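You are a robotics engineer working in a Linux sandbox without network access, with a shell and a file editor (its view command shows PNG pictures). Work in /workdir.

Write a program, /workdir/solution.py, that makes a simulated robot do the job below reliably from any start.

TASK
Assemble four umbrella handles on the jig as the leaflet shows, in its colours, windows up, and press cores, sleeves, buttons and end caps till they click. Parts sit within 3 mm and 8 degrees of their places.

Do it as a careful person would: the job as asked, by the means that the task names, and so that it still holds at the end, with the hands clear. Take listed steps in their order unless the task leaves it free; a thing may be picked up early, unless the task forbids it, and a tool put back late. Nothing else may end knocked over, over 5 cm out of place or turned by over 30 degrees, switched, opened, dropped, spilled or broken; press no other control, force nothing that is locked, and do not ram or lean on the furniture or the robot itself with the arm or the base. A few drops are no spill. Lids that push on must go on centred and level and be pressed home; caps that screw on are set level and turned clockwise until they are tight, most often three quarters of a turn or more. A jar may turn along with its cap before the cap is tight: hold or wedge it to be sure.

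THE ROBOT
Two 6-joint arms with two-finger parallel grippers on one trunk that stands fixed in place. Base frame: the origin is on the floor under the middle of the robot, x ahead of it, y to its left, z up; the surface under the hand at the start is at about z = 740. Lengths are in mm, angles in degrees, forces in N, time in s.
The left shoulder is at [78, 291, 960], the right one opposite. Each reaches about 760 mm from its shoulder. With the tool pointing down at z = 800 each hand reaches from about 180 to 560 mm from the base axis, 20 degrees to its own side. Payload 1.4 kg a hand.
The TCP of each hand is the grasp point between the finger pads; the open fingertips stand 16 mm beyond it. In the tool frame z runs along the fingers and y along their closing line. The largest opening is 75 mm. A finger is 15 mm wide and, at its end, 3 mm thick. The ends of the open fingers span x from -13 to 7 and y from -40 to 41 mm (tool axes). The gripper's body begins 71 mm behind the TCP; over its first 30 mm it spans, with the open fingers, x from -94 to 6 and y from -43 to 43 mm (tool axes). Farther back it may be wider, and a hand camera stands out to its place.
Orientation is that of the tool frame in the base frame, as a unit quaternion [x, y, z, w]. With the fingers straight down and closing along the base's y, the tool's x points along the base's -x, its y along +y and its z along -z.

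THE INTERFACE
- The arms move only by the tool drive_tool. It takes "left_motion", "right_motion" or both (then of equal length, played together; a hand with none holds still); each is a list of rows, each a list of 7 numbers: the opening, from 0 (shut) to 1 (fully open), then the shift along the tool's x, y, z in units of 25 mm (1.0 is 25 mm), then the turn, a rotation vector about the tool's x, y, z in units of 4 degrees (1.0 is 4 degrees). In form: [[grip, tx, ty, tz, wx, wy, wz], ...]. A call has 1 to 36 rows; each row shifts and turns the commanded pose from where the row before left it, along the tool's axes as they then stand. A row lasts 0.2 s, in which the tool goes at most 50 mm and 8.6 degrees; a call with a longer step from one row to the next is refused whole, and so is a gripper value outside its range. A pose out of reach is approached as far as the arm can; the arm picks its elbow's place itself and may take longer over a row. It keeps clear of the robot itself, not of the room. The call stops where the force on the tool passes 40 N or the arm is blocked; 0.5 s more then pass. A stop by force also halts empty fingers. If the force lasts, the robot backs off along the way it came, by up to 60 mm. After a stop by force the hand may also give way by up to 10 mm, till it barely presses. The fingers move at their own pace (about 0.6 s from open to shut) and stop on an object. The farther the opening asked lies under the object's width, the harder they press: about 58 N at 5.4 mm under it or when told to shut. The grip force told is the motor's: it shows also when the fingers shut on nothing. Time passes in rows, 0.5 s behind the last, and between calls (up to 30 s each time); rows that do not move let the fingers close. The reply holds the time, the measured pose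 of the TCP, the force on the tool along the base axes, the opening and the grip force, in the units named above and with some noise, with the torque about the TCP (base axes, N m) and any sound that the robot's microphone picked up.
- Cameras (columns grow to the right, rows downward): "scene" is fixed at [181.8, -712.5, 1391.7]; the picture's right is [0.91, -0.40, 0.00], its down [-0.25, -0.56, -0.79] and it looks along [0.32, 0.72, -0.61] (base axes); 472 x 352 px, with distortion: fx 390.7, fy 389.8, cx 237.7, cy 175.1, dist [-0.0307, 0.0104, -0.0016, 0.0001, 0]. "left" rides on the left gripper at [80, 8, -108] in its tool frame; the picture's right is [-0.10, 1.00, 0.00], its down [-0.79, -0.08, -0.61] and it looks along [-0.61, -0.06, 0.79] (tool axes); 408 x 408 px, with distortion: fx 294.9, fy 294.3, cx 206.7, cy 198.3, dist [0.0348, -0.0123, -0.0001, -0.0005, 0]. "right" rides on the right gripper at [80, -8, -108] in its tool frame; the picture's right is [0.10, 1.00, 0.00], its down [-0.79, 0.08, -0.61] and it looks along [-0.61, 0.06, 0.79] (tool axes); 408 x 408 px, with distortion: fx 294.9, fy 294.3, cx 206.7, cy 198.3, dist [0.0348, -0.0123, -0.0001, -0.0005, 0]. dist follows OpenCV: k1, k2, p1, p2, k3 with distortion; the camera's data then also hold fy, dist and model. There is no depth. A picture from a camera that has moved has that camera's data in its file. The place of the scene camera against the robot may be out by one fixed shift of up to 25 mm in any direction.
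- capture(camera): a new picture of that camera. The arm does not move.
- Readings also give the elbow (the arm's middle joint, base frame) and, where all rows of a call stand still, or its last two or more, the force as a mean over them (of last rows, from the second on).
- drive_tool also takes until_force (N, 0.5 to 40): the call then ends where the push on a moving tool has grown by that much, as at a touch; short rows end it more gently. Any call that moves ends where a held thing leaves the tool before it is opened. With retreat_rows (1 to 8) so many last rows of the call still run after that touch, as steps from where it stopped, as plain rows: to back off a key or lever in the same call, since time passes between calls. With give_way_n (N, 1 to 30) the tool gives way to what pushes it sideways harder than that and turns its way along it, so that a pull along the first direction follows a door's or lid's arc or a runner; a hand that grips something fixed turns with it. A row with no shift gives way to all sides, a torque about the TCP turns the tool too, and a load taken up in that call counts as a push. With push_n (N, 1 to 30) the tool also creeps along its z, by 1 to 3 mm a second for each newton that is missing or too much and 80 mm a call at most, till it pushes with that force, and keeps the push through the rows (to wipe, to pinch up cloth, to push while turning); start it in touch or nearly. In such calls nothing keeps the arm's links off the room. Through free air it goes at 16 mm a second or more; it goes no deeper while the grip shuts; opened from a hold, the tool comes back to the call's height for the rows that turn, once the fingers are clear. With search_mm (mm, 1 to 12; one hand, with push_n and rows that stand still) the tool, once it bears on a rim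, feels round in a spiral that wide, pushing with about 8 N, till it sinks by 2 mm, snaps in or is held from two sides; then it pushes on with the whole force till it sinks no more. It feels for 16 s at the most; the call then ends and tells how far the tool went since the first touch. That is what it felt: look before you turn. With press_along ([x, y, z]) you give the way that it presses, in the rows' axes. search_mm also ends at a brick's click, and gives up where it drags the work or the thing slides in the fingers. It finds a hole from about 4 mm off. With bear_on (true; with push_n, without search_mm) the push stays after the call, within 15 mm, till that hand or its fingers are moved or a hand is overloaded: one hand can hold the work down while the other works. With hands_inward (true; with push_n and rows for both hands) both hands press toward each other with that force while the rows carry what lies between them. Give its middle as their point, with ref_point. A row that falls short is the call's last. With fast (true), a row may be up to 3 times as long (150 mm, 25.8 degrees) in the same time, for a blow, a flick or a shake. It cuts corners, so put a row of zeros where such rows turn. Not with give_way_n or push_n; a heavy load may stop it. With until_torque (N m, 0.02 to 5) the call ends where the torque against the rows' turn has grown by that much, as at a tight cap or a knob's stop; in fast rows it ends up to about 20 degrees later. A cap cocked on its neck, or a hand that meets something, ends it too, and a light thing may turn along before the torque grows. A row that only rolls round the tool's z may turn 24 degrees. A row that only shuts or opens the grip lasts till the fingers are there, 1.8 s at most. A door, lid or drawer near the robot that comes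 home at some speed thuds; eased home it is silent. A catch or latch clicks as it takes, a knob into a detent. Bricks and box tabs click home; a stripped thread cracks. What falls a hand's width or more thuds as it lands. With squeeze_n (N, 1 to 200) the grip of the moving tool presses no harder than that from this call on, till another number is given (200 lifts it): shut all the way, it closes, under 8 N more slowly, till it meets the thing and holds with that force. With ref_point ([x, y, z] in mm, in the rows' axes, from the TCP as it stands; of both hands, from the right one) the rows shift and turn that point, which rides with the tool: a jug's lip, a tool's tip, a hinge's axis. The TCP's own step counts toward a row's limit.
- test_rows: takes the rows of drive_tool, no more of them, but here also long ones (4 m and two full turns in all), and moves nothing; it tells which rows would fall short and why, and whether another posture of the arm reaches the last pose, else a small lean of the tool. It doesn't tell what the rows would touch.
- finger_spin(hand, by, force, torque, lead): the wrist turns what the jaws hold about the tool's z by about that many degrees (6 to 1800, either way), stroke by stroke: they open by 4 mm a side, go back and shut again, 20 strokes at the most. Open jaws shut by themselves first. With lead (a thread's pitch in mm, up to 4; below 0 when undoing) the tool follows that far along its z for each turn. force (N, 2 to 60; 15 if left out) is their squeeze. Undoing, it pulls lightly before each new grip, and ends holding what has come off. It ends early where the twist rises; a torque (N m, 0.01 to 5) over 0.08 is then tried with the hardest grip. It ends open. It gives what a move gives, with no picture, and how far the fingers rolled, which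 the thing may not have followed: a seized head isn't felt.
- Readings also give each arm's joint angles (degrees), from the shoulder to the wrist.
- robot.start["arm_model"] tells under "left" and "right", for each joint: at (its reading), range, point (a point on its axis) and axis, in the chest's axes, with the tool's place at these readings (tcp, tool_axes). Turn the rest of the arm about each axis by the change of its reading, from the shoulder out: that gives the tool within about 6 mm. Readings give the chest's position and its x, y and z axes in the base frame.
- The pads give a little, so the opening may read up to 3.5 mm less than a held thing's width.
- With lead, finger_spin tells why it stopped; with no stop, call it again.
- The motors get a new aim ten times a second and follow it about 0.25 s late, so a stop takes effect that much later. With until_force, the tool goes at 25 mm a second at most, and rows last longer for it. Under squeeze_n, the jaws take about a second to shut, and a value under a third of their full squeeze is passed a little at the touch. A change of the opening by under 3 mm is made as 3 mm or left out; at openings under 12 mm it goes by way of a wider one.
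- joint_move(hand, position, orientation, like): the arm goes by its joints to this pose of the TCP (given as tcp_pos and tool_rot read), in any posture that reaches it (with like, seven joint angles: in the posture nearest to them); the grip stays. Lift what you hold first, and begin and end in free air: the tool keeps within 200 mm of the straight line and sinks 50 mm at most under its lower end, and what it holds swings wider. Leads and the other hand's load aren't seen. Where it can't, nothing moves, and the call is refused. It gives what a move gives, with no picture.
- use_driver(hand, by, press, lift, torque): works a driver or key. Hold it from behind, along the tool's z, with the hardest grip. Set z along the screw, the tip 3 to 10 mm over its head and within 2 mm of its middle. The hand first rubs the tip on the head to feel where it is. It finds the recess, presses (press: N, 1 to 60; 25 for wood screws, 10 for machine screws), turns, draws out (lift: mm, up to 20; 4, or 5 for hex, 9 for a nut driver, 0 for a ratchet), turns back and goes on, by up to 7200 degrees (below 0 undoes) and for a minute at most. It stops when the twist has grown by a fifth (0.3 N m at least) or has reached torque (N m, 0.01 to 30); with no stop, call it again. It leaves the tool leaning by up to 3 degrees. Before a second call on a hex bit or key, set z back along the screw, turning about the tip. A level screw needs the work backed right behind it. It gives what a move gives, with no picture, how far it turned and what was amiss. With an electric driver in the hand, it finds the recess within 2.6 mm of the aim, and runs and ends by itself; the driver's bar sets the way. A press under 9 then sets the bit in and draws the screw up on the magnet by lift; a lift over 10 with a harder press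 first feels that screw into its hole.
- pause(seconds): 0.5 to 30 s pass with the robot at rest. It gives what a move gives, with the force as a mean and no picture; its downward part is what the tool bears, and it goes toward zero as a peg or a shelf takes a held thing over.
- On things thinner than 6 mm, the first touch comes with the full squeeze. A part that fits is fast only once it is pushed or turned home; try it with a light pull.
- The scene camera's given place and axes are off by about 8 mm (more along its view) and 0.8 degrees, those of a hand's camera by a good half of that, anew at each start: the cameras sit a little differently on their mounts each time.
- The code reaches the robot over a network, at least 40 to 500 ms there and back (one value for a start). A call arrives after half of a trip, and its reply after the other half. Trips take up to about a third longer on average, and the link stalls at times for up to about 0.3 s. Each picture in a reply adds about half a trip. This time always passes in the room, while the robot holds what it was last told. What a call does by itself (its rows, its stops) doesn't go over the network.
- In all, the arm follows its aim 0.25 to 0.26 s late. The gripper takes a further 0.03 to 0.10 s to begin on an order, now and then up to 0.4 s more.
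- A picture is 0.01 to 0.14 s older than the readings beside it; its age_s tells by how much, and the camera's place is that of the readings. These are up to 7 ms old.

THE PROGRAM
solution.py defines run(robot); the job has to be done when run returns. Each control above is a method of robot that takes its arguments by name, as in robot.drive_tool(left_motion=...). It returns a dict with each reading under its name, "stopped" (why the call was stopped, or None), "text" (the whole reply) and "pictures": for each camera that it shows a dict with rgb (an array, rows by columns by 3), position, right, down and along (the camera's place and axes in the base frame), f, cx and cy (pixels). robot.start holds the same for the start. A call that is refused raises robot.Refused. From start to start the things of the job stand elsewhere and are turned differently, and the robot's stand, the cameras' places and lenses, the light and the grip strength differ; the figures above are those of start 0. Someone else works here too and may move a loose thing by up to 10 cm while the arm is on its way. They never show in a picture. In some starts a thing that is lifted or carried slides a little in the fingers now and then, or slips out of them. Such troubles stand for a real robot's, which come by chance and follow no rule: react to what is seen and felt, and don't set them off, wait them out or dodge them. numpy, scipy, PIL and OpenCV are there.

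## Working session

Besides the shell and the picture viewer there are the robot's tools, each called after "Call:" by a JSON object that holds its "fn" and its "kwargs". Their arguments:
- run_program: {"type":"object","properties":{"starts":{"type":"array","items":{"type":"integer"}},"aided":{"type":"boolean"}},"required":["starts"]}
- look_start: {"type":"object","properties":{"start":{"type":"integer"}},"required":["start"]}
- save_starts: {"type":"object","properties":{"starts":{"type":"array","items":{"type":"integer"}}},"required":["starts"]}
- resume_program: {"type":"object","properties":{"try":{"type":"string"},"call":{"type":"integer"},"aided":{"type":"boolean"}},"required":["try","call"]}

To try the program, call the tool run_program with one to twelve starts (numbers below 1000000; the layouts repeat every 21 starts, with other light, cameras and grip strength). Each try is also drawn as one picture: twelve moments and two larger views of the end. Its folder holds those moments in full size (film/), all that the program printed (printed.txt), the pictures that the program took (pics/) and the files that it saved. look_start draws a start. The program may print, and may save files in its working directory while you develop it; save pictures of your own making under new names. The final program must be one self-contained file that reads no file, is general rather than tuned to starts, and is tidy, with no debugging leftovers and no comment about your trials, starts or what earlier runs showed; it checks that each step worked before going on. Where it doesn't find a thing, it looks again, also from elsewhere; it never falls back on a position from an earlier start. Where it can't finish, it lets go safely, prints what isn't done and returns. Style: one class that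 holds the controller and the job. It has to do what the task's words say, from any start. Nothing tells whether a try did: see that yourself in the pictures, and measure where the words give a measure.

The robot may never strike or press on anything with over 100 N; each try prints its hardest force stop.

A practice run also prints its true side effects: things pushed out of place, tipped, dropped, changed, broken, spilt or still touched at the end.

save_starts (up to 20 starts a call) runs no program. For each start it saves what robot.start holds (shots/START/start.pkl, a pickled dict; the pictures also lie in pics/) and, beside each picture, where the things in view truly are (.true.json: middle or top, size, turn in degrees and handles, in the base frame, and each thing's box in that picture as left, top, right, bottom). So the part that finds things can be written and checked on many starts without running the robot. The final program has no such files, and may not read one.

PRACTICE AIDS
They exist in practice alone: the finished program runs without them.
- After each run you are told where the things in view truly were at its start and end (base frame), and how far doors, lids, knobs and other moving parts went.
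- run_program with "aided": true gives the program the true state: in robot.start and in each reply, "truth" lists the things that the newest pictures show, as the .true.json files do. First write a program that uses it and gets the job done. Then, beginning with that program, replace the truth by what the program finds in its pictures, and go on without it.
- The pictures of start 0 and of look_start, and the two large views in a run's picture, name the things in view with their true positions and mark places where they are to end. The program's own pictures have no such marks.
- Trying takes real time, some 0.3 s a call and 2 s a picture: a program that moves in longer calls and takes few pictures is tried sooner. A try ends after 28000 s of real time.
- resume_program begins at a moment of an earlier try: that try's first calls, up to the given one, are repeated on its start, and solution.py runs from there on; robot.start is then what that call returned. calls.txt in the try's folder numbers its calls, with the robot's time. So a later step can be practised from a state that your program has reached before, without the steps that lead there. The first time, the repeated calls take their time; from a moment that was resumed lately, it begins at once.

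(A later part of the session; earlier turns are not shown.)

Call:
{"fn": "run_program", "kwargs": {"starts": [0,11,21,32,14,3,13,5,9,4], "aided": true}}

```text
start 0: the program ran to its end; ended at 1309 s after 900 calls; force stops 0; side effects: hj end0 is still touched; picture: runs/024_start0/film.png
truly, at the start (base frame, mm): beige catch middle [616.0, 19.0, 753.0], turned 52.0 degrees; beige catch middle [355.0, -44.0, 753.0], turned -135.0 degrees; beige catch middle [635.0, -330.0, 753.0], turned -26.0 degrees; beige catch middle [497.0, 8.0, 761.0], turned 150.0 degrees; sprung core middle [351.0, -144.0, 767.0], turned 177.0 degrees; sprung core middle [348.0, -206.0, 767.0], turned 177.0 degrees; sprung core middle [345.0, -268.0, 767.0], turned 177.0 degrees; sprung core middle [341.0, -330.0, 767.0], turned 177.0 degrees; black grip sleeve middle [336.0, 396.0, 770.0], turned 167.0 degrees; blue grip sleeve middle [363.0, 517.0, 770.0], turned 167.0 degrees; pink grip sleeve middle [349.0, 456.0, 770.0], turned 167.0 degrees; teal grip sleeve middle [322.0, 335.0, 770.0], turned 167.0 degrees; red button middle [415.0, -322.0, 744.0], turned -58.0 degrees; white button middle [357.0, -4.0, 744.0], turned 171.0 degrees; black button middle [412.0, -166.0, 744.0], turned 124.0 degrees; yellow button middle [431.0, 58.0, 744.0], turned -56.0 degrees
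truly, at the end (base frame, mm): beige catch middle [355.0, -44.0, 753.0], turned -135.0 degrees; beige catch middle [635.0, -330.0, 753.0], turned -26.0 degrees; beige catch middle [356.0, 194.0, 746.0], turned 147.0 degrees; sprung core middle [348.0, -206.0, 767.0], turned 177.0 degrees; sprung core middle [345.0, -268.0, 767.0], turned 177.0 degrees; sprung core middle [341.0, -330.0, 767.0], turned 177.0 degrees; black grip sleeve middle [468.0, 190.0, 782.0], turned 102.0 degrees; red button middle [494.0, 190.0, 803.0], turned -179.0 degrees; white button middle [357.0, -4.0, 744.0], turned 171.0 degrees; yellow button middle [277.0, 84.0, 744.0], turned -90.0 degrees; end cap middle [418.0, 188.0, 780.0], turned -162.0 degrees; end cap middle [280.0, -83.0, 760.0], turned 7.0 degrees; end cap middle [584.0, 325.0, 770.0], turned -105.0 degrees; cap holder middle [587.0, 294.0, 749.0], turned -85.0 degrees; sleeve holder middle [345.0, 425.0, 747.0], turned -103.0 degrees; core holder middle [347.0, -237.0, 750.0], turned -93.0 degrees

start 11: the program ran to its end; ended at 1139 s after 696 calls; force stops 0; side effects: none; picture: runs/024_start11/film.png
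truly, at the start (base frame, mm): beige catch middle [379.0, -39.0, 753.0], turned -162.0 degrees; beige catch middle [445.0, -53.0, 753.0], turned -90.0 degrees; beige catch middle [323.0, -248.0, 753.0], turned 164.0 degrees; beige catch middle [331.0, -26.0, 753.0], turned -180.0 degrees; sprung core middle [393.0, -134.0, 767.0], turned -175.0 degrees; sprung core middle [398.0, -196.0, 767.0], turned -175.0 degrees; sprung core middle [404.0, -258.0, 767.0], turned -175.0 degrees; sprung core middle [410.0, -319.0, 767.0], turned -175.0 degrees; black grip sleeve middle [365.0, 258.0, 770.0], turned 179.0 degrees; blue grip sleeve middle [366.0, 382.0, 770.0], turned 179.0 degrees; pink grip sleeve middle [365.0, 320.0, 770.0], turned 179.0 degrees; teal grip sleeve middle [364.0, 196.0, 770.0], turned 179.0 degrees; red button middle [573.0, -370.0, 744.0], turned 106.0 degrees; white button middle [633.0, -338.0, 744.0], turned -78.0 degrees; black button middle [330.0, 98.0, 744.0], turned -39.0 degrees; yellow button middle [485.0, -83.0, 744.0], turned 27.0 degrees
truly, at the end (base frame, mm): beige catch middle [379.0, -39.0, 753.0], turned -162.0 degrees; beige catch middle [323.0, -248.0, 753.0], turned 164.0 degrees; beige catch middle [331.0, -26.0, 753.0], turned -180.0 degrees; sprung core middle [393.0, -134.0, 767.0], turned -175.0 degrees; sprung core middle [404.0, -258.0, 767.0], turned -175.0 degrees; sprung core middle [410.0, -319.0, 767.0], turned -175.0 degrees; black grip sleeve middle [365.0, 258.0, 770.0], turned 178.0 degrees; blue grip sleeve middle [366.0, 382.0, 770.0], turned 178.0 degrees; pink grip sleeve middle [365.0, 320.0, 770.0], turned 178.0 degrees; teal grip sleeve middle [518.0, -50.0, 782.0], turned 143.0 degrees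; red button middle [573.0, -370.0, 744.0], turned 106.0 degrees; white button middle [633.0, -338.0, 744.0], turned -78.0 degrees; black button middle [330.0, 98.0, 744.0], turned -39.0 degrees; yellow button middle [543.0, -49.0, 803.0], turned 179.0 degrees; end cap middle [502.0, 374.0, 770.0], turned -114.0 degrees; end cap middle [475.0, -50.0, 782.0], turned -93.0 degrees

start 21: the program ran to its end; ended at 1029 s after 616 calls; force stops 0; side effects: none; picture: runs/024_start21/film.png
truly, at the start (base frame, mm): beige catch middle [616.0, 19.0, 753.0], turned 52.0 degrees; beige catch middle [355.0, -44.0, 753.0], turned -135.0 degrees; beige catch middle [635.0, -330.0, 753.0], turned -26.0 degrees; beige catch middle [497.0, 8.0, 761.0], turned 150.0 degrees; sprung core middle [351.0, -144.0, 767.0], turned 177.0 degrees; sprung core middle [348.0, -206.0, 767.0], turned 177.0 degrees; sprung core middle [345.0, -268.0, 767.0], turned 177.0 degrees; sprung core middle [341.0, -330.0, 767.0], turned 177.0 degrees; black grip sleeve middle [336.0, 396.0, 770.0], turned 167.0 degrees; blue grip sleeve middle [363.0, 517.0, 770.0], turned 167.0 degrees; pink grip sleeve middle [349.0, 456.0, 770.0], turned 167.0 degrees; teal grip sleeve middle [322.0, 335.0, 770.0], turned 167.0 degrees; red button middle [415.0, -322.0, 744.0], turned -58.0 degrees; white button middle [357.0, -4.0, 744.0], turned 171.0 degrees; black button middle [412.0, -166.0, 744.0], turned 124.0 degrees; yellow button middle [431.0, 58.0, 744.0], turned -56.0 degrees
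truly, at the end (base frame, mm): beige catch middle [635.0, -330.0, 753.0], turned -26.0 degrees; beige catch middle [378.0, 119.0, 753.0], turned 150.0 degrees; sprung core middle [348.0, -206.0, 767.0], turned 177.0 degrees; sprung core middle [345.0, -268.0, 767.0], turned 177.0 degrees; sprung core middle [341.0, -330.0, 767.0], turned 177.0 degrees; black grip sleeve middle [468.0, 190.0, 782.0], turned 106.0 degrees; blue grip sleeve middle [363.0, 517.0, 770.0], turned 165.0 degrees; pink grip sleeve middle [349.0, 456.0, 770.0], turned 165.0 degrees; teal grip sleeve middle [322.0, 335.0, 770.0], turned 165.0 degrees; red button middle [494.0, 190.0, 803.0], turned -179.0 degrees; end cap middle [425.0, 190.0, 782.0], turned -97.0 degrees; end cap middle [579.0, 387.0, 770.0], turned 143.0 degrees; end cap middle [585.0, 325.0, 770.0], turned 169.0 degrees; end cap middle [596.0, 202.0, 770.0], turned -155.0 degrees; sleeve holder middle [345.0, 425.0, 747.0], turned -103.0 degrees; core holder middle [347.0, -237.0, 750.0], turned -93.0 degrees

start 32: the program ran to its end; ended at 725 s after 520 calls; force stops 0; side effects: none; picture: runs/024_start32/film.png
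truly, at the start (base frame, mm): beige catch middle [379.0, -39.0, 753.0], turned -162.0 degrees; beige catch middle [445.0, -53.0, 753.0], turned -90.0 degrees; beige catch middle [323.0, -248.0, 753.0], turned 164.0 degrees; beige catch middle [331.0, -26.0, 753.0], turned -180.0 degrees; sprung core middle [393.0, -134.0, 767.0], turned -175.0 degrees; sprung core middle [398.0, -196.0, 767.0], turned -175.0 degrees; sprung core middle [404.0, -258.0, 767.0], turned -175.0 degrees; sprung core middle [410.0, -319.0, 767.0], turned -175.0 degrees; black grip sleeve middle [365.0, 258.0, 770.0], turned 179.0 degrees; blue grip sleeve middle [366.0, 382.0, 770.0], turned 179.0 degrees; pink grip sleeve middle [365.0, 320.0, 770.0], turned 179.0 degrees; teal grip sleeve middle [364.0, 196.0, 770.0], turned 179.0 degrees; red button middle [573.0, -370.0, 744.0], turned 106.0 degrees; white button middle [633.0, -338.0, 744.0], turned -78.0 degrees; black button middle [330.0, 98.0, 744.0], turned -39.0 degrees; yellow button middle [485.0, -83.0, 744.0], turned 27.0 degrees
truly, at the end (base frame, mm): beige catch middle [379.0, -39.0, 753.0], turned -162.0 degrees; beige catch middle [323.0, -248.0, 753.0], turned 164.0 degrees; sprung core middle [393.0, -134.0, 767.0], turned -175.0 degrees; sprung core middle [404.0, -258.0, 767.0], turned -175.0 degrees; sprung core middle [410.0, -319.0, 767.0], turned -175.0 degrees; black grip sleeve middle [365.0, 258.0, 771.0], turned -91.0 degrees; blue grip sleeve middle [366.0, 382.0, 771.0], turned -92.0 degrees; pink grip sleeve middle [365.0, 320.0, 771.0], turned -91.0 degrees; teal grip sleeve middle [518.0, -50.0, 782.0], turned -97.0 degrees; red button middle [573.0, -370.0, 744.0], turned 106.0 degrees;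 white button middle [633.0, -338.0, 744.0], turned -78.0 degrees; yellow button middle [544.0, -50.0, 803.0], turned 180.0 degrees; end cap middle [475.0, -50.0, 782.0], turned -99.0 degrees; sleeve holder middle [367.0, 289.0, 747.0], turned -91.0 degrees; cap holder middle [505.0, 404.0, 749.0], turned -96.0 degrees; core holder middle [402.0, -227.0, 750.0], turned -85.0 degrees

start 14: the program ran to its end; ended at 825 s after 539 calls; force stops 0; side effects: none; picture: runs/024_start14/film.png
truly, at the start (base frame, mm): beige catch middle [501.0, -457.0, 753.0], turned -132.0 degrees; beige catch middle [274.0, -188.0, 753.0], turned 144.0 degrees; beige catch middle [587.0, -23.0, 753.0], turned 151.0 degrees; beige catch middle [395.0, -16.0, 753.0], turned 77.0 degrees; sprung core middle [367.0, -150.0, 767.0], turned 176.0 degrees; sprung core middle [362.0, -212.0, 767.0], turned 176.0 degrees; sprung core middle [357.0, -274.0, 767.0], turned 176.0 degrees; sprung core middle [352.0, -336.0, 767.0], turned 176.0 degrees; black grip sleeve middle [362.0, 336.0, 770.0], turned 176.0 degrees; blue grip sleeve middle [371.0, 459.0, 770.0], turned 176.0 degrees; pink grip sleeve middle [367.0, 397.0, 770.0], turned 176.0 degrees; teal grip sleeve middle [358.0, 274.0, 770.0], turned 176.0 degrees; red button middle [526.0, -234.0, 746.0], turned 94.0 degrees; white button middle [279.0, -372.0, 744.0], turned -108.0 degrees; black button middle [559.0, -261.0, 744.0], turned -175.0 degrees; yellow button middle [380.0, -94.0, 744.0], turned 138.0 degrees
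truly, at the end (base frame, mm): beige catch middle [501.0, -457.0, 753.0], turned -132.0 degrees; beige catch middle [274.0, -188.0, 753.0], turned 144.0 degrees; beige catch middle [383.0, -499.0, 753.0], turned 74.0 degrees; sprung core middle [361.0, -218.0, 767.0], turned -95.0 degrees; sprung core middle [356.0, -280.0, 767.0], turned -95.0 degrees; sprung core middle [351.0, -342.0, 767.0], turned -95.0 degrees; black grip sleeve middle [468.0, 190.0, 782.0], turned -100.0 degrees; pink grip sleeve middle [367.0, 397.0, 770.0], turned 176.0 degrees; teal grip sleeve middle [358.0, 274.0, 770.0], turned 176.0 degrees; red button middle [494.0, 190.0, 803.0], turned 0.0 degrees; white button middle [279.0, -372.0, 744.0], turned -108.0 degrees; black button middle [559.0, -261.0, 744.0], turned -175.0 degrees; yellow button middle [380.0, -94.0, 744.0], turned 138.0 degrees; end cap middle [526.0, 381.0, 770.0], turned -124.0 degrees; end cap middle [498.0, 502.0, 770.0], turned -113.0 degrees; end cap middle [512.0, 441.0, 770.0], turned -118.0 degrees

start 3: the program ran to its end; ended at 578 s after 394 calls; force stops 0; side effects: none; picture: runs/024_start3/film.png
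truly, at the start (base frame, mm): beige catch middle [382.0, -437.0, 753.0], turned -85.0 degrees; beige catch middle [486.0, -165.0, 753.0], turned 92.0 degrees; beige catch middle [287.0, -27.0, 753.0], turned 81.0 degrees; beige catch middle [378.0, -124.0, 753.0], turned 81.0 degrees; sprung core middle [309.0, -106.0, 767.0], turned 175.0 degrees; sprung core middle [303.0, -168.0, 767.0], turned 175.0 degrees; sprung core middle [297.0, -230.0, 767.0], turned 175.0 degrees; sprung core middle [291.0, -291.0, 767.0], turned 175.0 degrees; black grip sleeve middle [277.0, 247.0, 770.0], turned -178.0 degrees; blue grip sleeve middle [273.0, 371.0, 770.0], turned -178.0 degrees; pink grip sleeve middle [275.0, 309.0, 770.0], turned -178.0 degrees; teal grip sleeve middle [279.0, 185.0, 770.0], turned -178.0 degrees; red button middle [440.0, -94.0, 752.0], turned -6.0 degrees; white button middle [525.0, -135.0, 744.0], turned 97.0 degrees; black button middle [211.0, -330.0, 744.0], turned 62.0 degrees; yellow button middle [511.0, -423.0, 744.0], turned 164.0 degrees
truly, at the end (base frame, mm): beige catch middle [382.0, -437.0, 753.0], turned -85.0 degrees; beige catch middle [486.0, -165.0, 753.0], turned 92.0 degrees; beige catch middle [287.0, -27.0, 753.0], turned 81.0 degrees; sprung core middle [303.0, -168.0, 767.0], turned 175.0 degrees; sprung core middle [297.0, -230.0, 767.0], turned 175.0 degrees; sprung core middle [291.0, -291.0, 767.0], turned 175.0 degrees; black grip sleeve middle [277.0, 247.0, 770.0], turned -176.0 degrees; blue grip sleeve middle [418.0, 60.0, 782.0], turned -172.0 degrees; pink grip sleeve middle [275.0, 309.0, 770.0], turned -176.0 degrees; teal grip sleeve middle [279.0, 185.0, 770.0], turned -176.0 degrees; white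 button middle [444.0, 60.0, 803.0], turned -1.0 degrees; black button middle [211.0, -330.0, 744.0], turned 62.0 degrees; yellow button middle [511.0, -423.0, 744.0], turned 164.0 degrees; end cap middle [375.0, 60.0, 782.0], turned 95.0 degrees; end cap middle [544.0, 170.0, 770.0], turned -122.0 degrees; sleeve holder middle [278.0, 278.0, 747.0], turned -88.0 degrees

start 13: the program ran to its end; ended at 911 s after 472 calls; force stops 0; side effects: none; picture: runs/024_start13/film.png
truly, at the start (base frame, mm): beige catch middle [231.0, -44.0, 753.0], turned 32.0 degrees; beige catch middle [275.0, 136.0, 753.0], turned -75.0 degrees; beige catch middle [451.0, 58.0, 761.0], turned -86.0 degrees; beige catch middle [376.0, -72.0, 753.0], turned -36.0 degrees; sprung core middle [306.0, -176.0, 767.0], turned 178.0 degrees; sprung core middle [304.0, -238.0, 767.0], turned 178.0 degrees; sprung core middle [302.0, -300.0, 767.0], turned 178.0 degrees; sprung core middle [299.0, -362.0, 767.0], turned 178.0 degrees; black grip sleeve middle [258.0, 292.0, 770.0], turned 175.0 degrees; blue grip sleeve middle [268.0, 415.0, 770.0], turned 175.0 degrees; pink grip sleeve middle [263.0, 353.0, 770.0], turned 175.0 degrees; teal grip sleeve middle [253.0, 230.0, 770.0], turned 175.0 degrees; red button middle [293.0, -417.0, 744.0], turned -84.0 degrees; white button middle [281.0, -91.0, 744.0], turned -91.0 degrees; black button middle [516.0, -312.0, 744.0], turned -38.0 degrees; yellow button middle [446.0, 140.0, 752.0], turned -21.0 degrees
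truly, at the end (base frame, mm): beige catch middle [231.0, -44.0, 753.0], turned 32.0 degrees; beige catch middle [275.0, 136.0, 753.0], turned -75.0 degrees; beige catch middle [367.0, 530.0, 753.0], turned -74.0 degrees; sprung core middle [304.0, -239.0, 767.0], turned -2.0 degrees; sprung core middle [302.0, -301.0, 767.0], turned -2.0 degrees; sprung core middle [300.0, -363.0, 767.0], turned -2.0 degrees; black grip sleeve middle [258.0, 292.0, 770.0], turned 176.0 degrees; blue grip sleeve middle [418.0, 110.0, 782.0], turned -165.0 degrees; pink grip sleeve middle [263.0, 353.0, 770.0], turned 176.0 degrees; teal grip sleeve middle [253.0, 230.0, 770.0], turned 176.0 degrees; red button middle [293.0, -417.0, 744.0], turned -84.0 degrees; white button middle [444.0, 111.0, 803.0], turned 0.0 degrees; black button middle [516.0, -312.0, 744.0], turned -38.0 degrees; end cap middle [491.0, 335.0, 770.0], turned -73.0 degrees; end cap middle [375.0, 110.0, 782.0], turned 96.0 degrees; end cap middle [463.0, 390.0, 770.0], turned -75.0 degrees

start 5: the program ran to its end; ended at 449 s after 306 calls; force stops 0; side effects: none; picture: runs/024_start5/film.png
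truly, at the start (base frame, mm): beige catch middle [516.0, -522.0, 753.0], turned 135.0 degrees; beige catch middle [381.0, 54.0, 753.0], turned -46.0 degrees; beige catch middle [278.0, -174.0, 753.0], turned -102.0 degrees; beige catch middle [283.0, -345.0, 753.0], turned -145.0 degrees; sprung core middle [359.0, -197.0, 767.0], turned 180.0 degrees; sprung core middle [359.0, -259.0, 767.0], turned -180.0 degrees; sprung core middle [359.0, -321.0, 767.0], turned 180.0 degrees; sprung core middle [359.0, -383.0, 767.0], turned 180.0 degrees; black grip sleeve middle [346.0, 309.0, 770.0], turned 175.0 degrees; blue grip sleeve middle [356.0, 433.0, 770.0], turned 175.0 degrees; pink grip sleeve middle [351.0, 371.0, 770.0], turned 175.0 degrees; teal grip sleeve middle [341.0, 248.0, 770.0], turned 175.0 degrees; red button middle [477.0, -400.0, 754.0], turned -56.0 degrees; white button middle [320.0, -132.0, 744.0], turned -139.0 degrees; black button middle [256.0, -261.0, 744.0], turned -48.0 degrees; yellow button middle [566.0, -299.0, 744.0], turned -36.0 degrees
truly, at the end (base frame, mm): beige catch middle [516.0, -522.0, 753.0], turned 135.0 degrees; beige catch middle [278.0, -174.0, 753.0], turned -102.0 degrees; beige catch middle [283.0, -345.0, 753.0], turned -145.0 degrees; sprung core middle [359.0, -259.0, 767.0], turned -180.0 degrees; sprung core middle [359.0, -321.0, 767.0], turned -180.0 degrees; sprung core middle [359.0, -383.0, 767.0], turned -180.0 degrees; blue grip sleeve middle [468.0, 60.0, 782.0], turned 104.0 degrees; red button middle [477.0, -400.0, 754.0], turned -56.0 degrees; white button middle [495.0, 59.0, 803.0], turned 180.0 degrees; black button middle [256.0, -261.0, 744.0], turned -48.0 degrees; yellow button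 middle [566.0, -299.0, 744.0], turned -36.0 degrees; end cap middle [425.0, 60.0, 782.0], turned 102.0 degrees; core holder middle [360.0, -290.0, 750.0], turned -90.0 degrees; ring holder middle [479.0, -293.0, 751.0], turned -91.0 degrees; cap holder middle [475.0, 324.0, 749.0], turned -81.0 degrees

start 9: the program ran to its end; ended at 800 s after 497 calls; force stops 0; side effects: none; picture: runs/024_start9/film.png
truly, at the start (base frame, mm): beige catch middle [601.0, -188.0, 753.0], turned -85.0 degrees; beige catch middle [339.0, 101.0, 753.0], turned -40.0 degrees; beige catch middle [271.0, 140.0, 753.0], turned -96.0 degrees; beige catch middle [480.0, -258.0, 751.0], turned 93.0 degrees; sprung core middle [260.0, -118.0, 767.0], turned -176.0 degrees; sprung core middle [264.0, -180.0, 767.0], turned -176.0 degrees; sprung core middle [269.0, -242.0, 767.0], turned -176.0 degrees; sprung core middle [273.0, -304.0, 767.0], turned -176.0 degrees; black grip sleeve middle [309.0, 277.0, 770.0], turned -176.0 degrees; blue grip sleeve middle [301.0, 401.0, 770.0], turned -176.0 degrees; pink grip sleeve middle [305.0, 339.0, 770.0], turned -176.0 degrees; teal grip sleeve middle [313.0, 215.0, 770.0], turned -176.0 degrees; red button middle [468.0, -412.0, 744.0], turned -46.0 degrees; white button middle [354.0, -323.0, 748.0], turned 31.0 degrees; black button middle [278.0, -412.0, 744.0], turned 3.0 degrees; yellow button middle [401.0, -402.0, 744.0], turned 170.0 degrees
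truly, at the end (base frame, mm): beige catch middle [601.0, -188.0, 753.0], turned -85.0 degrees; beige catch middle [271.0, 140.0, 753.0], turned -96.0 degrees; beige catch middle [480.0, -258.0, 751.0], turned 93.0 degrees; sprung core middle [264.0, -180.0, 767.0], turned -176.0 degrees; sprung core middle [269.0, -242.0, 767.0], turned -176.0 degrees; sprung core middle [273.0, -304.0, 767.0], turned -176.0 degrees; black grip sleeve middle [309.0, 277.0, 771.0], turned 174.0 degrees; blue grip sleeve middle [418.0, 110.0, 782.0], turned -151.0 degrees; pink grip sleeve middle [305.0, 339.0, 771.0], turned 174.0 degrees; teal grip sleeve middle [313.0, 215.0, 771.0], turned 152.0 degrees; red button middle [468.0, -412.0, 744.0], turned -46.0 degrees; white button middle [444.0, 111.0, 803.0], turned 0.0 degrees; black button middle [278.0, -412.0, 744.0], turned 3.0 degrees; yellow button middle [401.0, -402.0, 744.0], turned 170.0 degrees; end cap middle [459.0, 367.0, 770.0], turned -117.0 degrees; end cap middle [375.0, 110.0, 782.0], turned 116.0 degrees

start 4: the program ran to its end; ended at 887 s after 575 calls; force stops 0; side effects: none; picture: runs/024_start4/film.png
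truly, at the start (base frame, mm): beige catch middle [548.0, -164.0, 753.0], turned 136.0 degrees; beige catch middle [387.0, 60.0, 753.0], turned 89.0 degrees; beige catch middle [381.0, 100.0, 753.0], turned -85.0 degrees; beige catch middle [417.0, -142.0, 753.0], turned -119.0 degrees; sprung core middle [319.0, -155.0, 767.0], turned 175.0 degrees; sprung core middle [314.0, -217.0, 767.0], turned 175.0 degrees; sprung core middle [309.0, -278.0, 767.0], turned 175.0 degrees; sprung core middle [304.0, -340.0, 767.0], turned 175.0 degrees; black grip sleeve middle [344.0, 269.0, 770.0], turned -165.0 degrees; blue grip sleeve middle [312.0, 389.0, 770.0], turned -165.0 degrees; pink grip sleeve middle [328.0, 329.0, 770.0], turned -165.0 degrees; teal grip sleeve middle [360.0, 209.0, 770.0], turned -165.0 degrees; red button middle [525.0, -363.0, 746.0], turned -176.0 degrees; white button middle [288.0, -401.0, 744.0], turned 178.0 degrees; black button middle [512.0, -63.0, 752.0], turned -27.0 degrees; yellow button middle [460.0, -263.0, 754.0], turned 58.0 degrees
truly, at the end (base frame, mm): beige catch middle [548.0, -164.0, 753.0], turned 136.0 degrees; beige catch middle [381.0, 100.0, 753.0], turned -85.0 degrees; sprung core middle [314.0, -217.0, 767.0], turned 175.0 degrees; sprung core middle [309.0, -278.0, 767.0], turned 175.0 degrees; sprung core middle [304.0, -340.0, 767.0], turned 175.0 degrees; black grip sleeve middle [468.0, 140.0, 782.0], turned -100.0 degrees; blue grip sleeve middle [312.0, 389.0, 770.0], turned -143.0 degrees; pink grip sleeve middle [328.0, 329.0, 770.0], turned -148.0 degrees; teal grip sleeve middle [360.0, 209.0, 770.0], turned -142.0 degrees; red button middle [493.0, 141.0, 803.0], turned -1.0 degrees; white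 button middle [288.0, -401.0, 744.0], turned 178.0 degrees; black button middle [366.0, -72.0, 744.0], turned -75.0 degrees; yellow button middle [460.0, -263.0, 754.0], turned 58.0 degrees; end cap middle [425.0, 140.0, 782.0], turned 90.0 degrees; end cap middle [506.0, 225.0, 770.0], turned 154.0 degrees; sleeve holder middle [338.0, 300.0, 747.0], turned -75.0 degrees
```

```bash
cd /workdir; for s in 0 11 21 32 14 3 13 5 9 4; do echo "#### $s"; grep -E "^==|Trying|BUTTON|press\[|Not done|Stopped|ABORT|Trace|^drag|REPLY" runs/024_start$s/out.txt | sed -E 's/ MB [0-9]+//' | cut -c1-190 | grep -v "REPLY.*click"; done
```

```text
#### 0
== clear  call 76 t 138 cpu 15
== core 0  call 148 t 258 cpu 21
   [201] REPLY heard: snap
  press[202] True at [22.51  1.13 -1.95] of 21.5 [1.7  0.37 0.53]
== catch 0  call 205 t 350 cpu 23
== sleeve 0  call 266 t 436 cpu 25
  press[309] False at [22.6   9.04  0.  ] of 20.3 [ 0.54  1.38 -0.12]
   [338] REPLY heard: snap
  press[339] True at [21.99  6.6   0.  ] of 20.3 [1.24 0.92 0.11]
== button 0  call 342 t 525 cpu 28
Trying again: the fingers missed the button
== button 0  call 360 t 553 cpu 30
== button 0  call 386 t 597 cpu 32
  press[454] False at [32.5  -9.19 -9.19] of 35.0 [-1.21 -2.78 -0.84]
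  BUTTON[426] False  | true red button (495 190 803) yaw 0.0 tilt 179 seat [495.55 192.98 802.66]
  press[486] False at [ 32.5    3.36 -12.56] of 35.0 [-0.46 -3.97 -0.71]
  BUTTON[456] False  | true red button (494 190 803) yaw 0.0 tilt 179 seat [495.56 193.02 802.66]
== button 0  call 506 t 750 cpu 37
== button 0  call 534 t 814 cpu 42
   [598] REPLY heard: snap
  press[599] True at [30. -0. -0.] of 35.0 [-0.45 -0.06 -1.43]
  BUTTON[577] True  | true red button (494 190 804) yaw -179.0 tilt 3 seat [495.23 193.29 802.66]
== cap 0  call 601 t 890 cpu 44
Trying again: the cap does not go in
== cap 0  call 707 t 1040 cpu 48
Trying again: the cap does not go in
== cap 0  call 823 t 1199 cpu 53
== cap 0  call 849 t 1240 cpu 56
ABORT
drag left [-0.11  0.13 -0.21 -0.43 -0.31 -0.46 -0.07 -0.08  0.13  0.06  0.04 -0.07]
drag right [-0.05  0.51 -0.53  0.37 -0.2  -0.11  0.07 -0.04  0.04  0.05  0.17  0.09]
#### 11
== clear  call 79 t 156 cpu 15
== core 3  call 106 t 216 cpu 18
   [144] REPLY heard: snap
  press[145] True at [20. -0. -0.] of 23.9 [ 1.85 -0.64  0.25]
== catch 3  call 148 t 272 cpu 20
== sleeve 3  call 194 t 344 cpu 22
Trying again: the sleeve does not go in
== sleeve 3  call 349 t 608 cpu 26
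   [415] REPLY heard: snap
  press[416] True at [20. -0. -0.] of 22.8 [ 1.68 -0.59 -0.06]
== button 3  call 419 t 717 cpu 28
  press[483] False at [34.83  3.02  1.74] of 35.0 [ 0.08 -0.12 -0.39]
  BUTTON[458] False  | true yellow button (543 -51 803) yaw 0.0 tilt 178 seat [542.74 -47.06 802.92]
  press[509] False at [35.  0.  0.] of 35.0 [-0.16 -0.52 -0.65]
  BUTTON[485] False  | true yellow button (545 -51 803) yaw 0.0 tilt 178 seat [542.77 -47.06 802.93]
== button 3  call 532 t 880 cpu 34
== button 3  call 553 t 915 cpu 36
   [617] REPLY heard: snap
  press[618] True at [22. -0. -0.] of 35.0 [-1.79 -0.15 -2.  ]
  BUTTON[600] True  | true yellow button (544 -50 804) yaw 179.0 tilt 3 seat [542.77 -47.24 802.93]
== cap 3  call 620 t 1013 cpu 38
   [691] REPLY heard: snap
  press[692] True at [20.  0.  0.] of 27.2 [ 3.37 -0.4   0.89]
Not done: core of handle 1, core of handle 2, core of handle 3, catch of handle 1, catch of handle 2, catch of handle 3, sleeve of handle 1, sleeve of handle 2, sleeve of handle 3, button of
== end  call 696 t 1138 cpu 41
drag left [-0.12  0.4  -0.6   0.6  -0.02 -0.16 -0.06 -0.09  0.13  0.11  0.04  0.08]
drag right [-0.26  0.06  0.22 -0.59 -0.33 -0.22  0.05  0.08  0.09  0.11  0.05  0.04]
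#### 21
== clear  call 75 t 148 cpu 15
== core 0  call 141 t 281 cpu 20
   [192] REPLY heard: snap
  press[193] True at [23.76  5.04 -5.04] of 21.0 [1.75 0.38 0.29]
== catch 0  call 196 t 376 cpu 22
== sleeve 0  call 246 t 455 cpu 24
   [290] REPLY heard: snap
  press[291] True at [20.  0. -0.] of 20.3 [ 1.3   0.17 -0.23]
== button 0  call 294 t 526 cpu 26
== button 0  call 316 t 572 cpu 28
  press[381] False at [32.5  -9.19 -9.19] of 35.0 [-0.46 -3.06 -0.45]
  BUTTON[354] False  | true red button (495 191 803) yaw 180.0 tilt 179 seat [482.11 194.2  802.51]
  press[411] False at [ 32.5    3.36 -12.56] of 35.0 [ 1.24 -4.21 -0.74]
  BUTTON[383] False  | true red button (495 191 803) yaw 180.0 tilt 179 seat [482.14 194.22 802.51]
== button 0  call 432 t 737 cpu 34
== button 0  call 457 t 784 cpu 36
== button 0  call 478 t 818 cpu 38
   [523] REPLY heard: snap
  press[524] True at [16. -0. -0.] of 35.0 [-0.45 -0.95 -1.46]
  BUTTON[511] True  | true red button (493 189 804) yaw -180.0 tilt 4 seat [481.7  195.57 802.54]
== cap 0  call 526 t 886 cpu 40
   [611] REPLY heard: snap
  press[612] True at [22.  0. -0.] of 22.0 [1.62 0.75 0.41]
Not done: core of handle 2, core of handle 3, core of handle 4, catch of handle 2, catch of handle 3, catch of handle 4, sleeve of handle 2, sleeve of handle 3, sleeve of handle 4, button of
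== end  call 616 t 1029 cpu 44
drag left [-0.02 -0.2   0.26 -0.17 -0.13  0.04 -0.05 -0.05 -0.16  0.02  0.06 -0.09]
drag right [-0.04  0.24 -0.4   0.19 -0.08 -0.06  0.02 -0.07 -0.1   0.17  0.1   0.12]
#### 32
== clear  call 75 t 128 cpu 14
== core 3  call 101 t 180 cpu 16
   [143] REPLY heard: snap
  press[144] True at [22. -0. -0.] of 22.5 [ 1.79 -0.13 -0.29]
== catch 3  call 147 t 235 cpu 18
== sleeve 3  call 179 t 270 cpu 19
   [238] REPLY heard: snap
  press[239] True at [24.53 -2.12 -1.23] of 23.1 [1.77 1.13 0.22]
== button 3  call 242 t 359 cpu 21
  press[306] False at [32.5  11.26  6.5 ] of 35.0 [ 2.75 -0.1   1.26]
  BUTTON[279] False  | true yellow button (543 -50 803) yaw -4.0 tilt 179 seat [542.66 -49.75 802.69]
  press[333] False at [34. -0. -0.] of 35.0 [-0.09 -0.81 -0.61]
  BUTTON[308] False  | true yellow button (544 -51 803) yaw -4.0 tilt 179 seat [542.73 -49.76 802.7 ]
== button 3  call 355 t 492 cpu 27
== button 3  call 376 t 524 cpu 31
== button 3  call 396 t 562 cpu 33
== button 3  call 416 t 591 cpu 35
   [470] REPLY heard: snap
  press[471] True at [16.  0.  0.] of 35.0 [-0.15  0.67 -1.64]
  BUTTON[455] True  | true yellow button (544 -51 804) yaw 180.0 tilt 1 seat [542.68 -49.72 802.7 ]
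== cap 3  call 473 t 658 cpu 37
   [515] REPLY heard: snap
  press[516] True at [22. -0. -0.] of 27.7 [2.11 1.09 0.27]
Not done: core of handle 1, core of handle 2, core of handle 3, catch of handle 1, catch of handle 2, catch of handle 3, sleeve of handle 1, sleeve of handle 2, sleeve of handle 3, button of
== end  call 520 t 725 cpu 39
drag left [ 0.07 -0.04 -0.03 -0.21  0.11 -0.13 -0.02 -0.04  0.08  0.08  0.06  0.01]
drag right [-0.07  0.1  -0.12 -0.02 -0.2  -0.08  0.02 -0.07 -0.14  0.17 -0.   -0.03]
#### 14
== clear  call 79 t 143 cpu 15
== core 0  call 101 t 190 cpu 16
   [143] REPLY heard: snap
  press[144] True at [21.32  1.51 -1.51] of 20.7 [ 1.48 -0.46 -0.21]
== catch 0  call 147 t 251 cpu 18
== sleeve 0  call 183 t 303 cpu 20
   [233] REPLY heard: snap
  press[234] True at [21.57  4.17 -1.12] of 20.4 [1.73 0.11 0.57]
== button 0  call 237 t 372 cpu 21
== button 0  call 261 t 415 cpu 25
  press[331] False at [ 32.5    3.36 -12.56] of 35.0 [-0.83 -3.96 -0.39]
  BUTTON[304] False  | true red button (493 191 803) yaw 0.0 tilt 179 seat [494.06 189.38 802.84]
  press[361] False at [ 32.5    3.36 -12.56] of 35.0 [-0.14 -3.87  0.2 ]
  BUTTON[333] False  | true red button (493 190 803) yaw 0.0 tilt 179 seat [493.99 189.45 802.84]
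== button 0  call 380 t 575 cpu 31
== button 0  call 402 t 612 cpu 33
== button 0  call 430 t 662 cpu 37
   [483] REPLY heard: snap
  press[484] True at [20. -0. -0.] of 35.0 [-0.61 -1.55 -0.93]
  BUTTON[468] True  | true red button (494 190 804) yaw -1.0 tilt 3 seat [494.03 189.44 802.85]
== cap 0  call 486 t 743 cpu 39
   [534] REPLY heard: snap
  press[535] True at [20. -0.  0.] of 22.5 [ 1.41 -1.09  0.9 ]
Not done: core of handle 2, core of handle 3, core of handle 4, catch of handle 2, catch of handle 3, catch of handle 4, sleeve of handle 2, sleeve of handle 3, sleeve of handle 4, button of
== end  call 539 t 825 cpu 41
drag left [-0.39  0.06  0.13 -0.34 -0.21 -0.43  0.03 -0.06  0.09  0.11  0.03  0.05]
drag right [ 0.09  0.49 -0.27 -0.44 -0.16  0.01 -0.03  0.11  0.01  0.3   0.16 -0.05]
#### 3
== clear  call 74 t 117 cpu 14
== core 1  call 124 t 227 cpu 18
   [163] REPLY heard: snap
  press[164] True at [22.  0.  0.] of 23.1 [ 1.94  0.99 -0.72]
== catch 1  call 167 t 282 cpu 20
== clear  call 212 t 335 cpu 22
== sleeve 1  call 240 t 380 cpu 23
   [282] REPLY heard: snap
  press[283] True at [18.  0. -0.] of 23.7 [ 2.15  0.48 -0.15]
== button 1  call 286 t 440 cpu 25
   [342] REPLY heard: snap
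  press[343] True at [20.  0. -0.] of 35.0 [-0.34 -1.33 -2.33]
  BUTTON[326] True  | true white button (444 59 804) yaw 0.0 tilt 2 seat [439.19  61.04 802.51]
== cap 1  call 345 t 522 cpu 26
   [389] REPLY heard: snap
  press[390] True at [24.  0.  0.] of 26.7 [2.01 0.24 0.04]
Not done: core of handle 1, core of handle 3, core of handle 4, catch of handle 1, catch of handle 3, catch of handle 4, sleeve of handle 1, sleeve of handle 3, sleeve of handle 4, button of
== end  call 394 t 578 cpu 30
drag left [ 0.13  0.03  0.23 -0.13  0.15  0.07  0.   -0.12  0.08  0.18 -0.07  0.09]
drag right [ 0.17  0.42 -0.41  0.45  0.17 -0.14  0.16  0.03  0.01  0.04  0.27 -0.02]
#### 13
== clear  call 78 t 169 cpu 15
== core 1  call 143 t 321 cpu 20
Trying again: the core does not go in
== core 1  call 240 t 509 cpu 24
   [287] REPLY heard: snap
  press[288] True at [29.22  5.06 -2.92] of 24.9 [2.26 0.96 0.61]
== catch 1  call 291 t 586 cpu 26
== sleeve 1  call 323 t 650 cpu 28
   [373] REPLY heard: snap
  press[374] True at [18. -0. -0.] of 22.1 [ 2.03 -0.76 -0.16]
== button 1  call 377 t 746 cpu 30
   [430] REPLY heard: snap
  press[431] True at [18.  0. -0.] of 35.0 [ 0.48 -0.1  -1.25]
  BUTTON[415] True  | true white button (443 111 804) yaw 0.0 tilt 0 seat [441.88 106.17 802.68]
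== cap 1  call 433 t 847 cpu 31
   [467] REPLY heard: snap
  press[468] True at [18. -0. -0.] of 25.2 [2.17 0.59 0.49]
Not done: core of handle 1, core of handle 3, core of handle 4, catch of handle 1, catch of handle 3, catch of handle 4, sleeve of handle 1, sleeve of handle 3, sleeve of handle 4, button of
== end  call 472 t 910 cpu 34
drag left [ 0.09  0.09 -0.04  0.04  0.17  0.26  0.01 -0.02 -0.02  0.17  0.1   0.17]
drag right [0. 0. 0. 0. 0. 0. 0. 0. 0. 0. 0. 0.]
#### 5
== core 1  call 75 t 139 cpu 14
   [122] REPLY heard: snap
  press[123] True at [18.  0. -0.] of 28.9 [ 2.43 -0.41  0.34]
== catch 1  call 126 t 214 cpu 16
== sleeve 1  call 160 t 260 cpu 18
   [202] REPLY heard: snap
  press[203] True at [23.46  2.35  0.  ] of 22.2 [2.63 0.34 0.05]
== button 1  call 206 t 317 cpu 19
   [263] REPLY heard: snap
  press[264] True at [16.  0. -0.] of 35.0 [-0.08 -0.25 -1.28]
  BUTTON[250] True  | true white button (495 59 804) yaw -180.0 tilt 3 seat [488.37  52.45 802.8 ]
== cap 1  call 266 t 398 cpu 21
   [301] REPLY heard: snap
  press[302] True at [18. -0.  0.] of 25.1 [2.28 0.18 0.59]
Not done: core of handle 1, core of handle 3, core of handle 4, catch of handle 1, catch of handle 3, catch of handle 4, sleeve of handle 1, sleeve of handle 3, sleeve of handle 4, button of
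== end  call 306 t 449 cpu 23
drag left [ 0.32 -0.29  0.2   0.29  0.35  0.32 -0.01 -0.18  0.3   0.23  0.12 -0.03]
drag right [-0.12  0.32 -0.55  0.19 -0.1  -0.08 -0.07 -0.05  0.1   0.09  0.08 -0.06]
#### 9
== core 1  call 78 t 142 cpu 14
   [116] REPLY heard: snap
  press[117] True at [21.48 -0.   -0.  ] of 21.5 [ 1.67 -0.89  0.02]
== catch 1  call 120 t 217 cpu 16
== sleeve 1  call 168 t 298 cpu 17
   [208] REPLY heard: snap
  press[209] True at [22.11 -0.   -0.  ] of 22.1 [ 2.07 -0.03  0.02]
== button 1  call 212 t 356 cpu 19
== button 1  call 237 t 400 cpu 23
  press[299] False at [ 32.5    3.36 -12.56] of 35.0 [ 1.82 -2.33  0.26]
  BUTTON[270] False  | true white button (445 110 803) yaw -179.0 tilt 180 seat [433.33 101.98 802.64]
  press[331] False at [ 32.5    3.36 -12.56] of 35.0 [ 0.8  -4.29 -0.24]
  BUTTON[301] False  | true white button (445 111 803) yaw 180.0 tilt 180 seat [433.17 101.91 802.65]
Trying again: the fingers missed the button
Trying again: the button is not where it was seen
== button 1  call 369 t 606 cpu 37
== button 1  call 396 t 659 cpu 40
   [448] REPLY heard: snap
  press[449] True at [20. -0.  0.] of 35.0 [-0.34 -1.28 -0.98]
  BUTTON[432] True  | true white button (444 110 804) yaw 0.0 tilt 0 seat [432.82 101.24 802.66]
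== cap 1  call 451 t 733 cpu 42
   [492] REPLY heard: snap
  press[493] True at [18. -0.  0.] of 26.2 [ 0.85 -1.64  0.51]
Not done: core of handle 1, core of handle 3, core of handle 4, catch of handle 1, catch of handle 3, catch of handle 4, sleeve of handle 1, sleeve of handle 3, sleeve of handle 4, button of
== end  call 497 t 800 cpu 44
drag left [ 0.17  0.33  0.37 -0.6  -0.07 -0.15  0.06  0.02 -0.19 -0.01  0.02 -0.08]
drag right [ 0.01  0.6  -0.31 -0.27  0.17 -0.24 -0.05  0.14 -0.06  0.3   0.08  0.04]
#### 4
== clear  call 78 t 138 cpu 14
== core 0  call 100 t 222 cpu 67
   [139] REPLY heard: snap
  press[140] True at [22.02  2.13 -0.57] of 21.2 [ 3.04 -0.01 -0.38]
== catch 0  call 143 t 284 cpu 69
== sleeve 0  call 189 t 346 cpu 71
   [234] REPLY heard: snap
  press[235] True at [22.76  4.55  0.  ] of 21.0 [1.77 0.11 0.09]
== button 0  call 238 t 404 cpu 72
== button 0  call 262 t 449 cpu 76
  press[330] False at [ 32.5    3.36 -12.56] of 35.0 [ 1.26 -2.06 -0.36]
  BUTTON[303] False  | true red button (495 140 803) yaw 0.0 tilt 179 seat [491.32 135.29 802.59]
  press[360] False at [ 32.5    3.36 -12.56] of 35.0 [ 0.72 -2.89 -0.82]
  BUTTON[332] False  | true red button (495 140 803) yaw 0.0 tilt 179 seat [491.22 135.39 802.58]
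== button 0  call 381 t 596 cpu 82
== button 0  call 405 t 636 cpu 85
Trying again: the button is not where it was seen
== button 0  call 416 t 661 cpu 89
== button 0  call 442 t 704 cpu 91
== button 0  call 467 t 752 cpu 95
   [528] REPLY heard: snap
  press[529] True at [34. -0. -0.] of 35.0 [-0.09 -0.02 -1.55]
  BUTTON[506] True  | true red button (495 139 804) yaw 0.0 tilt 1 seat [491.09 135.35 802.57]
== cap 0  call 531 t 833 cpu 97
   [570] REPLY heard: snap
  press[571] True at [14. -0. -0.] of 22.4 [ 1.91 -0.71  0.22]
Not done: core of handle 2, core of handle 3, core of handle 4, catch of handle 2, catch of handle 3, catch of handle 4, sleeve of handle 2, sleeve of handle 3, sleeve of handle 4, button of
== end  call 575 t 887 cpu 99
drag left [-0.03  0.48 -0.4   0.01 -0.01 -0.1   0.06 -0.01 -0.01  0.06 -0.03 -0.05]
drag right [-0.13  0.25  0.   -0.02 -0.1  -0.37 -0.01 -0.11 -0.12  0.06  0.14  0.04]
```

```bash
cd /workdir && awk '/== cap 0  call 601/,/== cap 0  call 707/' runs/024_start0/out.txt | cut -c1-170
```

```text
== cap 0  call 601 t 890 cpu 44 MB 287
  inspect[601+4] white cap (599 208 770) yaw 5 tilt 6 s0.84 -> (597 203 770) yaw 5 tilt 0 s0.78 | no truth near
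  pick[605] left cost 0.0 w 40.0 open 54.0 [ -7.1   0.    4.3   0.  -30.    0. ] tool [  1. -30.   5.]
   locate[607] cap Q 0.63 [-0.46  1.97  0.01  0.01 -0.1  -0.36]  | no truth near
   locate[609] cap Q 0.44 [-0.16  0.08 -0.22 -0.01  0.53  0.53]  | no truth near
   locate[611] cap Q 0.33 [-0.22 -0.01  0.1  -0.    0.62  0.38]  | no truth near
   settle 0.54 in 4
   grip[618] gap 38.8 Q 0.62 [ 1.17  0.11 -0.43  0.01  0.11  0.07] 
  mount[618]
   grip[620] gap 38.8 Q 0.68 [ 0.62  0.13 -0.25  0.03  0.04 -0.03] 
   jig[620] True Q 0.53 [-1.71 -2.62 -1.89  0.45  0.16 -0.41]
   grip[623] gap 38.8 Q 0.75 [ 0.31  0.19 -0.11  0.04 -0.09  0.08] 
   jig[623] True Q 0.50 [ 0.33  1.86 -0.96  0.11  0.12  0.26]
   grip[625] gap 38.8 Q 0.73 [ 0.14  0.16  0.01  0.02 -0.42 -0.05] 
   jig[625] True Q 0.47 [ 0.14 -0.01 -0.03  0.   -0.    0.02]
   settle 0.82 in 0
   grip[626] gap 38.8 Q 0.72 [-0.01  0.12  0.08  0.01 -0.52 -0.11] 
   jig[626] True Q 0.48 [ 0.02 -0.02 -0.04 -0.01 -0.   -0.01]
   settle 1.98 in 4
   slide 11.0 (0.7 -0.8) r[ 0.3 -0.1 -0.2] -> 7.3 (0.3 -0.6) r[ 0.6  1.2 -0.6]
   nudge (2.2, 1.3) 5.0 (-0.1 0.6) r[ 0.7  0.8 -0.5]
   settle 1.48 in 4
   slide 6.4 (-0.5 -0.3) r[ 0.5 -0.9  0.2] -> 4.8 (0.4 -0.1) r[ 0.8 -0.3  0. ]
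   nudge (2.2, 1.3) 4.9 (-0.0 -0.1) r[ 0.9 -0.3 -0.1]
   settle 0.43 in 1
   slide 8.7 (-0.5 -1.5) r[ 0.2 -0.5 -0.1] -> 8.2 (0.0 -1.1) r[ 0.7  1.  -0.2]
   nudge (2.2, 1.3) 5.0 (0.2 0.7) r[1.1 0.4 0.1]
   grip[645] gap 38.8 Q 0.73 [ 0.08  0.19  0.02  0.02 -0.3   0.04] 
   jig[645] True Q 0.52 [-1.54 -1.42 -1.27  0.15  0.16 -0.21]
   settle 1.36 in 4
   slide 11.1 (-1.0 -1.4) r[-0.   0.4  0. ] -> 8.9 (-1.6 -5.3) r[ 0.   1.7 -0.4]
   nudge (2.2, 1.3) 9.4 (-1.5 -5.4) r[ 0.1  2.  -0.4]
   settle 0.61 in 2
   slide 8.9 (-1.0 0.2) r[ 0.   0.1 -0.2] -> 8.5 (0.5 -1.8) r[ 0.4  1.3 -0.4]
   nudge (2.2, 1.3) 8.7 (0.8 -1.8) r[ 0.7  1.5 -0.4]
   settle 0.85 in 4
   slide 8.3 (-1.6 -0.0) r[ 0.1 -0.1 -0.1] -> 8.4 (-0.1 -1.1) r[ 0.7  1.1 -0.1]
   nudge (2.2, 1.3) 6.7 (1.3 -0.7) r[1.1 0.7 0.1]
   grip[665] gap 38.8 Q 0.74 [ 0.43  0.21 -0.14  0.01 -0.14  0.13] 
   jig[665] True Q 0.50 [-1.18 -0.35 -1.36  0.19  0.18 -0.12]
   settle 0.71 in 3
   slide 8.4 (-2.3 0.9) r[-0.6 -0.1  0.6] -> 8.1 (-2.1 -1.7) r[-0.5  1.4  0.2]
   nudge (2.2, 1.3) 8.7 (-2.0 -1.7) r[-0.4  1.5  0.2]
   settle 0.95 in 0
   slide 9.7 (-2.3 1.5) r[ 0.3 -0.2 -0.1] -> 8.8 (-2.2 -1.2) r[ 0.7  1.4 -0.3]
   nudge (2.2, 1.3) 9.1 (-2.2 -1.4) r[ 0.7  1.5 -0.3]
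   settle 2.64 in 4
   slide 8.4 (-0.5 1.3) r[-0.1 -0.5  0.2] -> 4.2 (0.5 0.2) r[ 0.  -0.   0.2]
   nudge (2.2, 1.3) 4.5 (1.0 -0.1) r[0.2 0.2 0.2]
   grip[682] gap 38.8 Q 0.72 [ 0.43  0.15 -0.19  0.03  0.02  0.03] 
   jig[682] True Q 0.52 [-1.14 -0.42 -1.29  0.15  0.17 -0.1 ]
   settle 0.75 in 2
   slide 8.5 (-1.8 2.3) r[ 0.1 -0.2 -0.1] -> 8.2 (-1.6 0.6) r[ 0.   0.7 -0.4]
   nudge (2.2, 1.3) 8.5 (-1.3 0.4) r[ 0.1  1.  -0.4]
   settle 0.69 in 2
   slide 8.5 (-1.2 0.1) r[-0.9  0.1 -0. ] -> 8.6 (-1.0 -3.4) r[-0.9  1.6 -0.5]
   nudge (2.2, 1.3) 9.0 (-0.9 -4.0) r[-0.9  2.  -0.4]
   settle 0.51 in 1
   slide 8.9 (-1.5 1.3) r[ 0.3 -0.4  0.2] -> 3.9 (0.9 0.5) r[0.6 0.4 0.2]
   nudge (2.2, 1.3) 4.1 (1.4 0.3) r[0.8 0.4 0.3]
Trying again: the cap does not go in
   in enter < mount < fit_part < persist call 695
   settle 0.61 in 2
== cap 0  call 707 t 1040 cpu 48 MB 287
```

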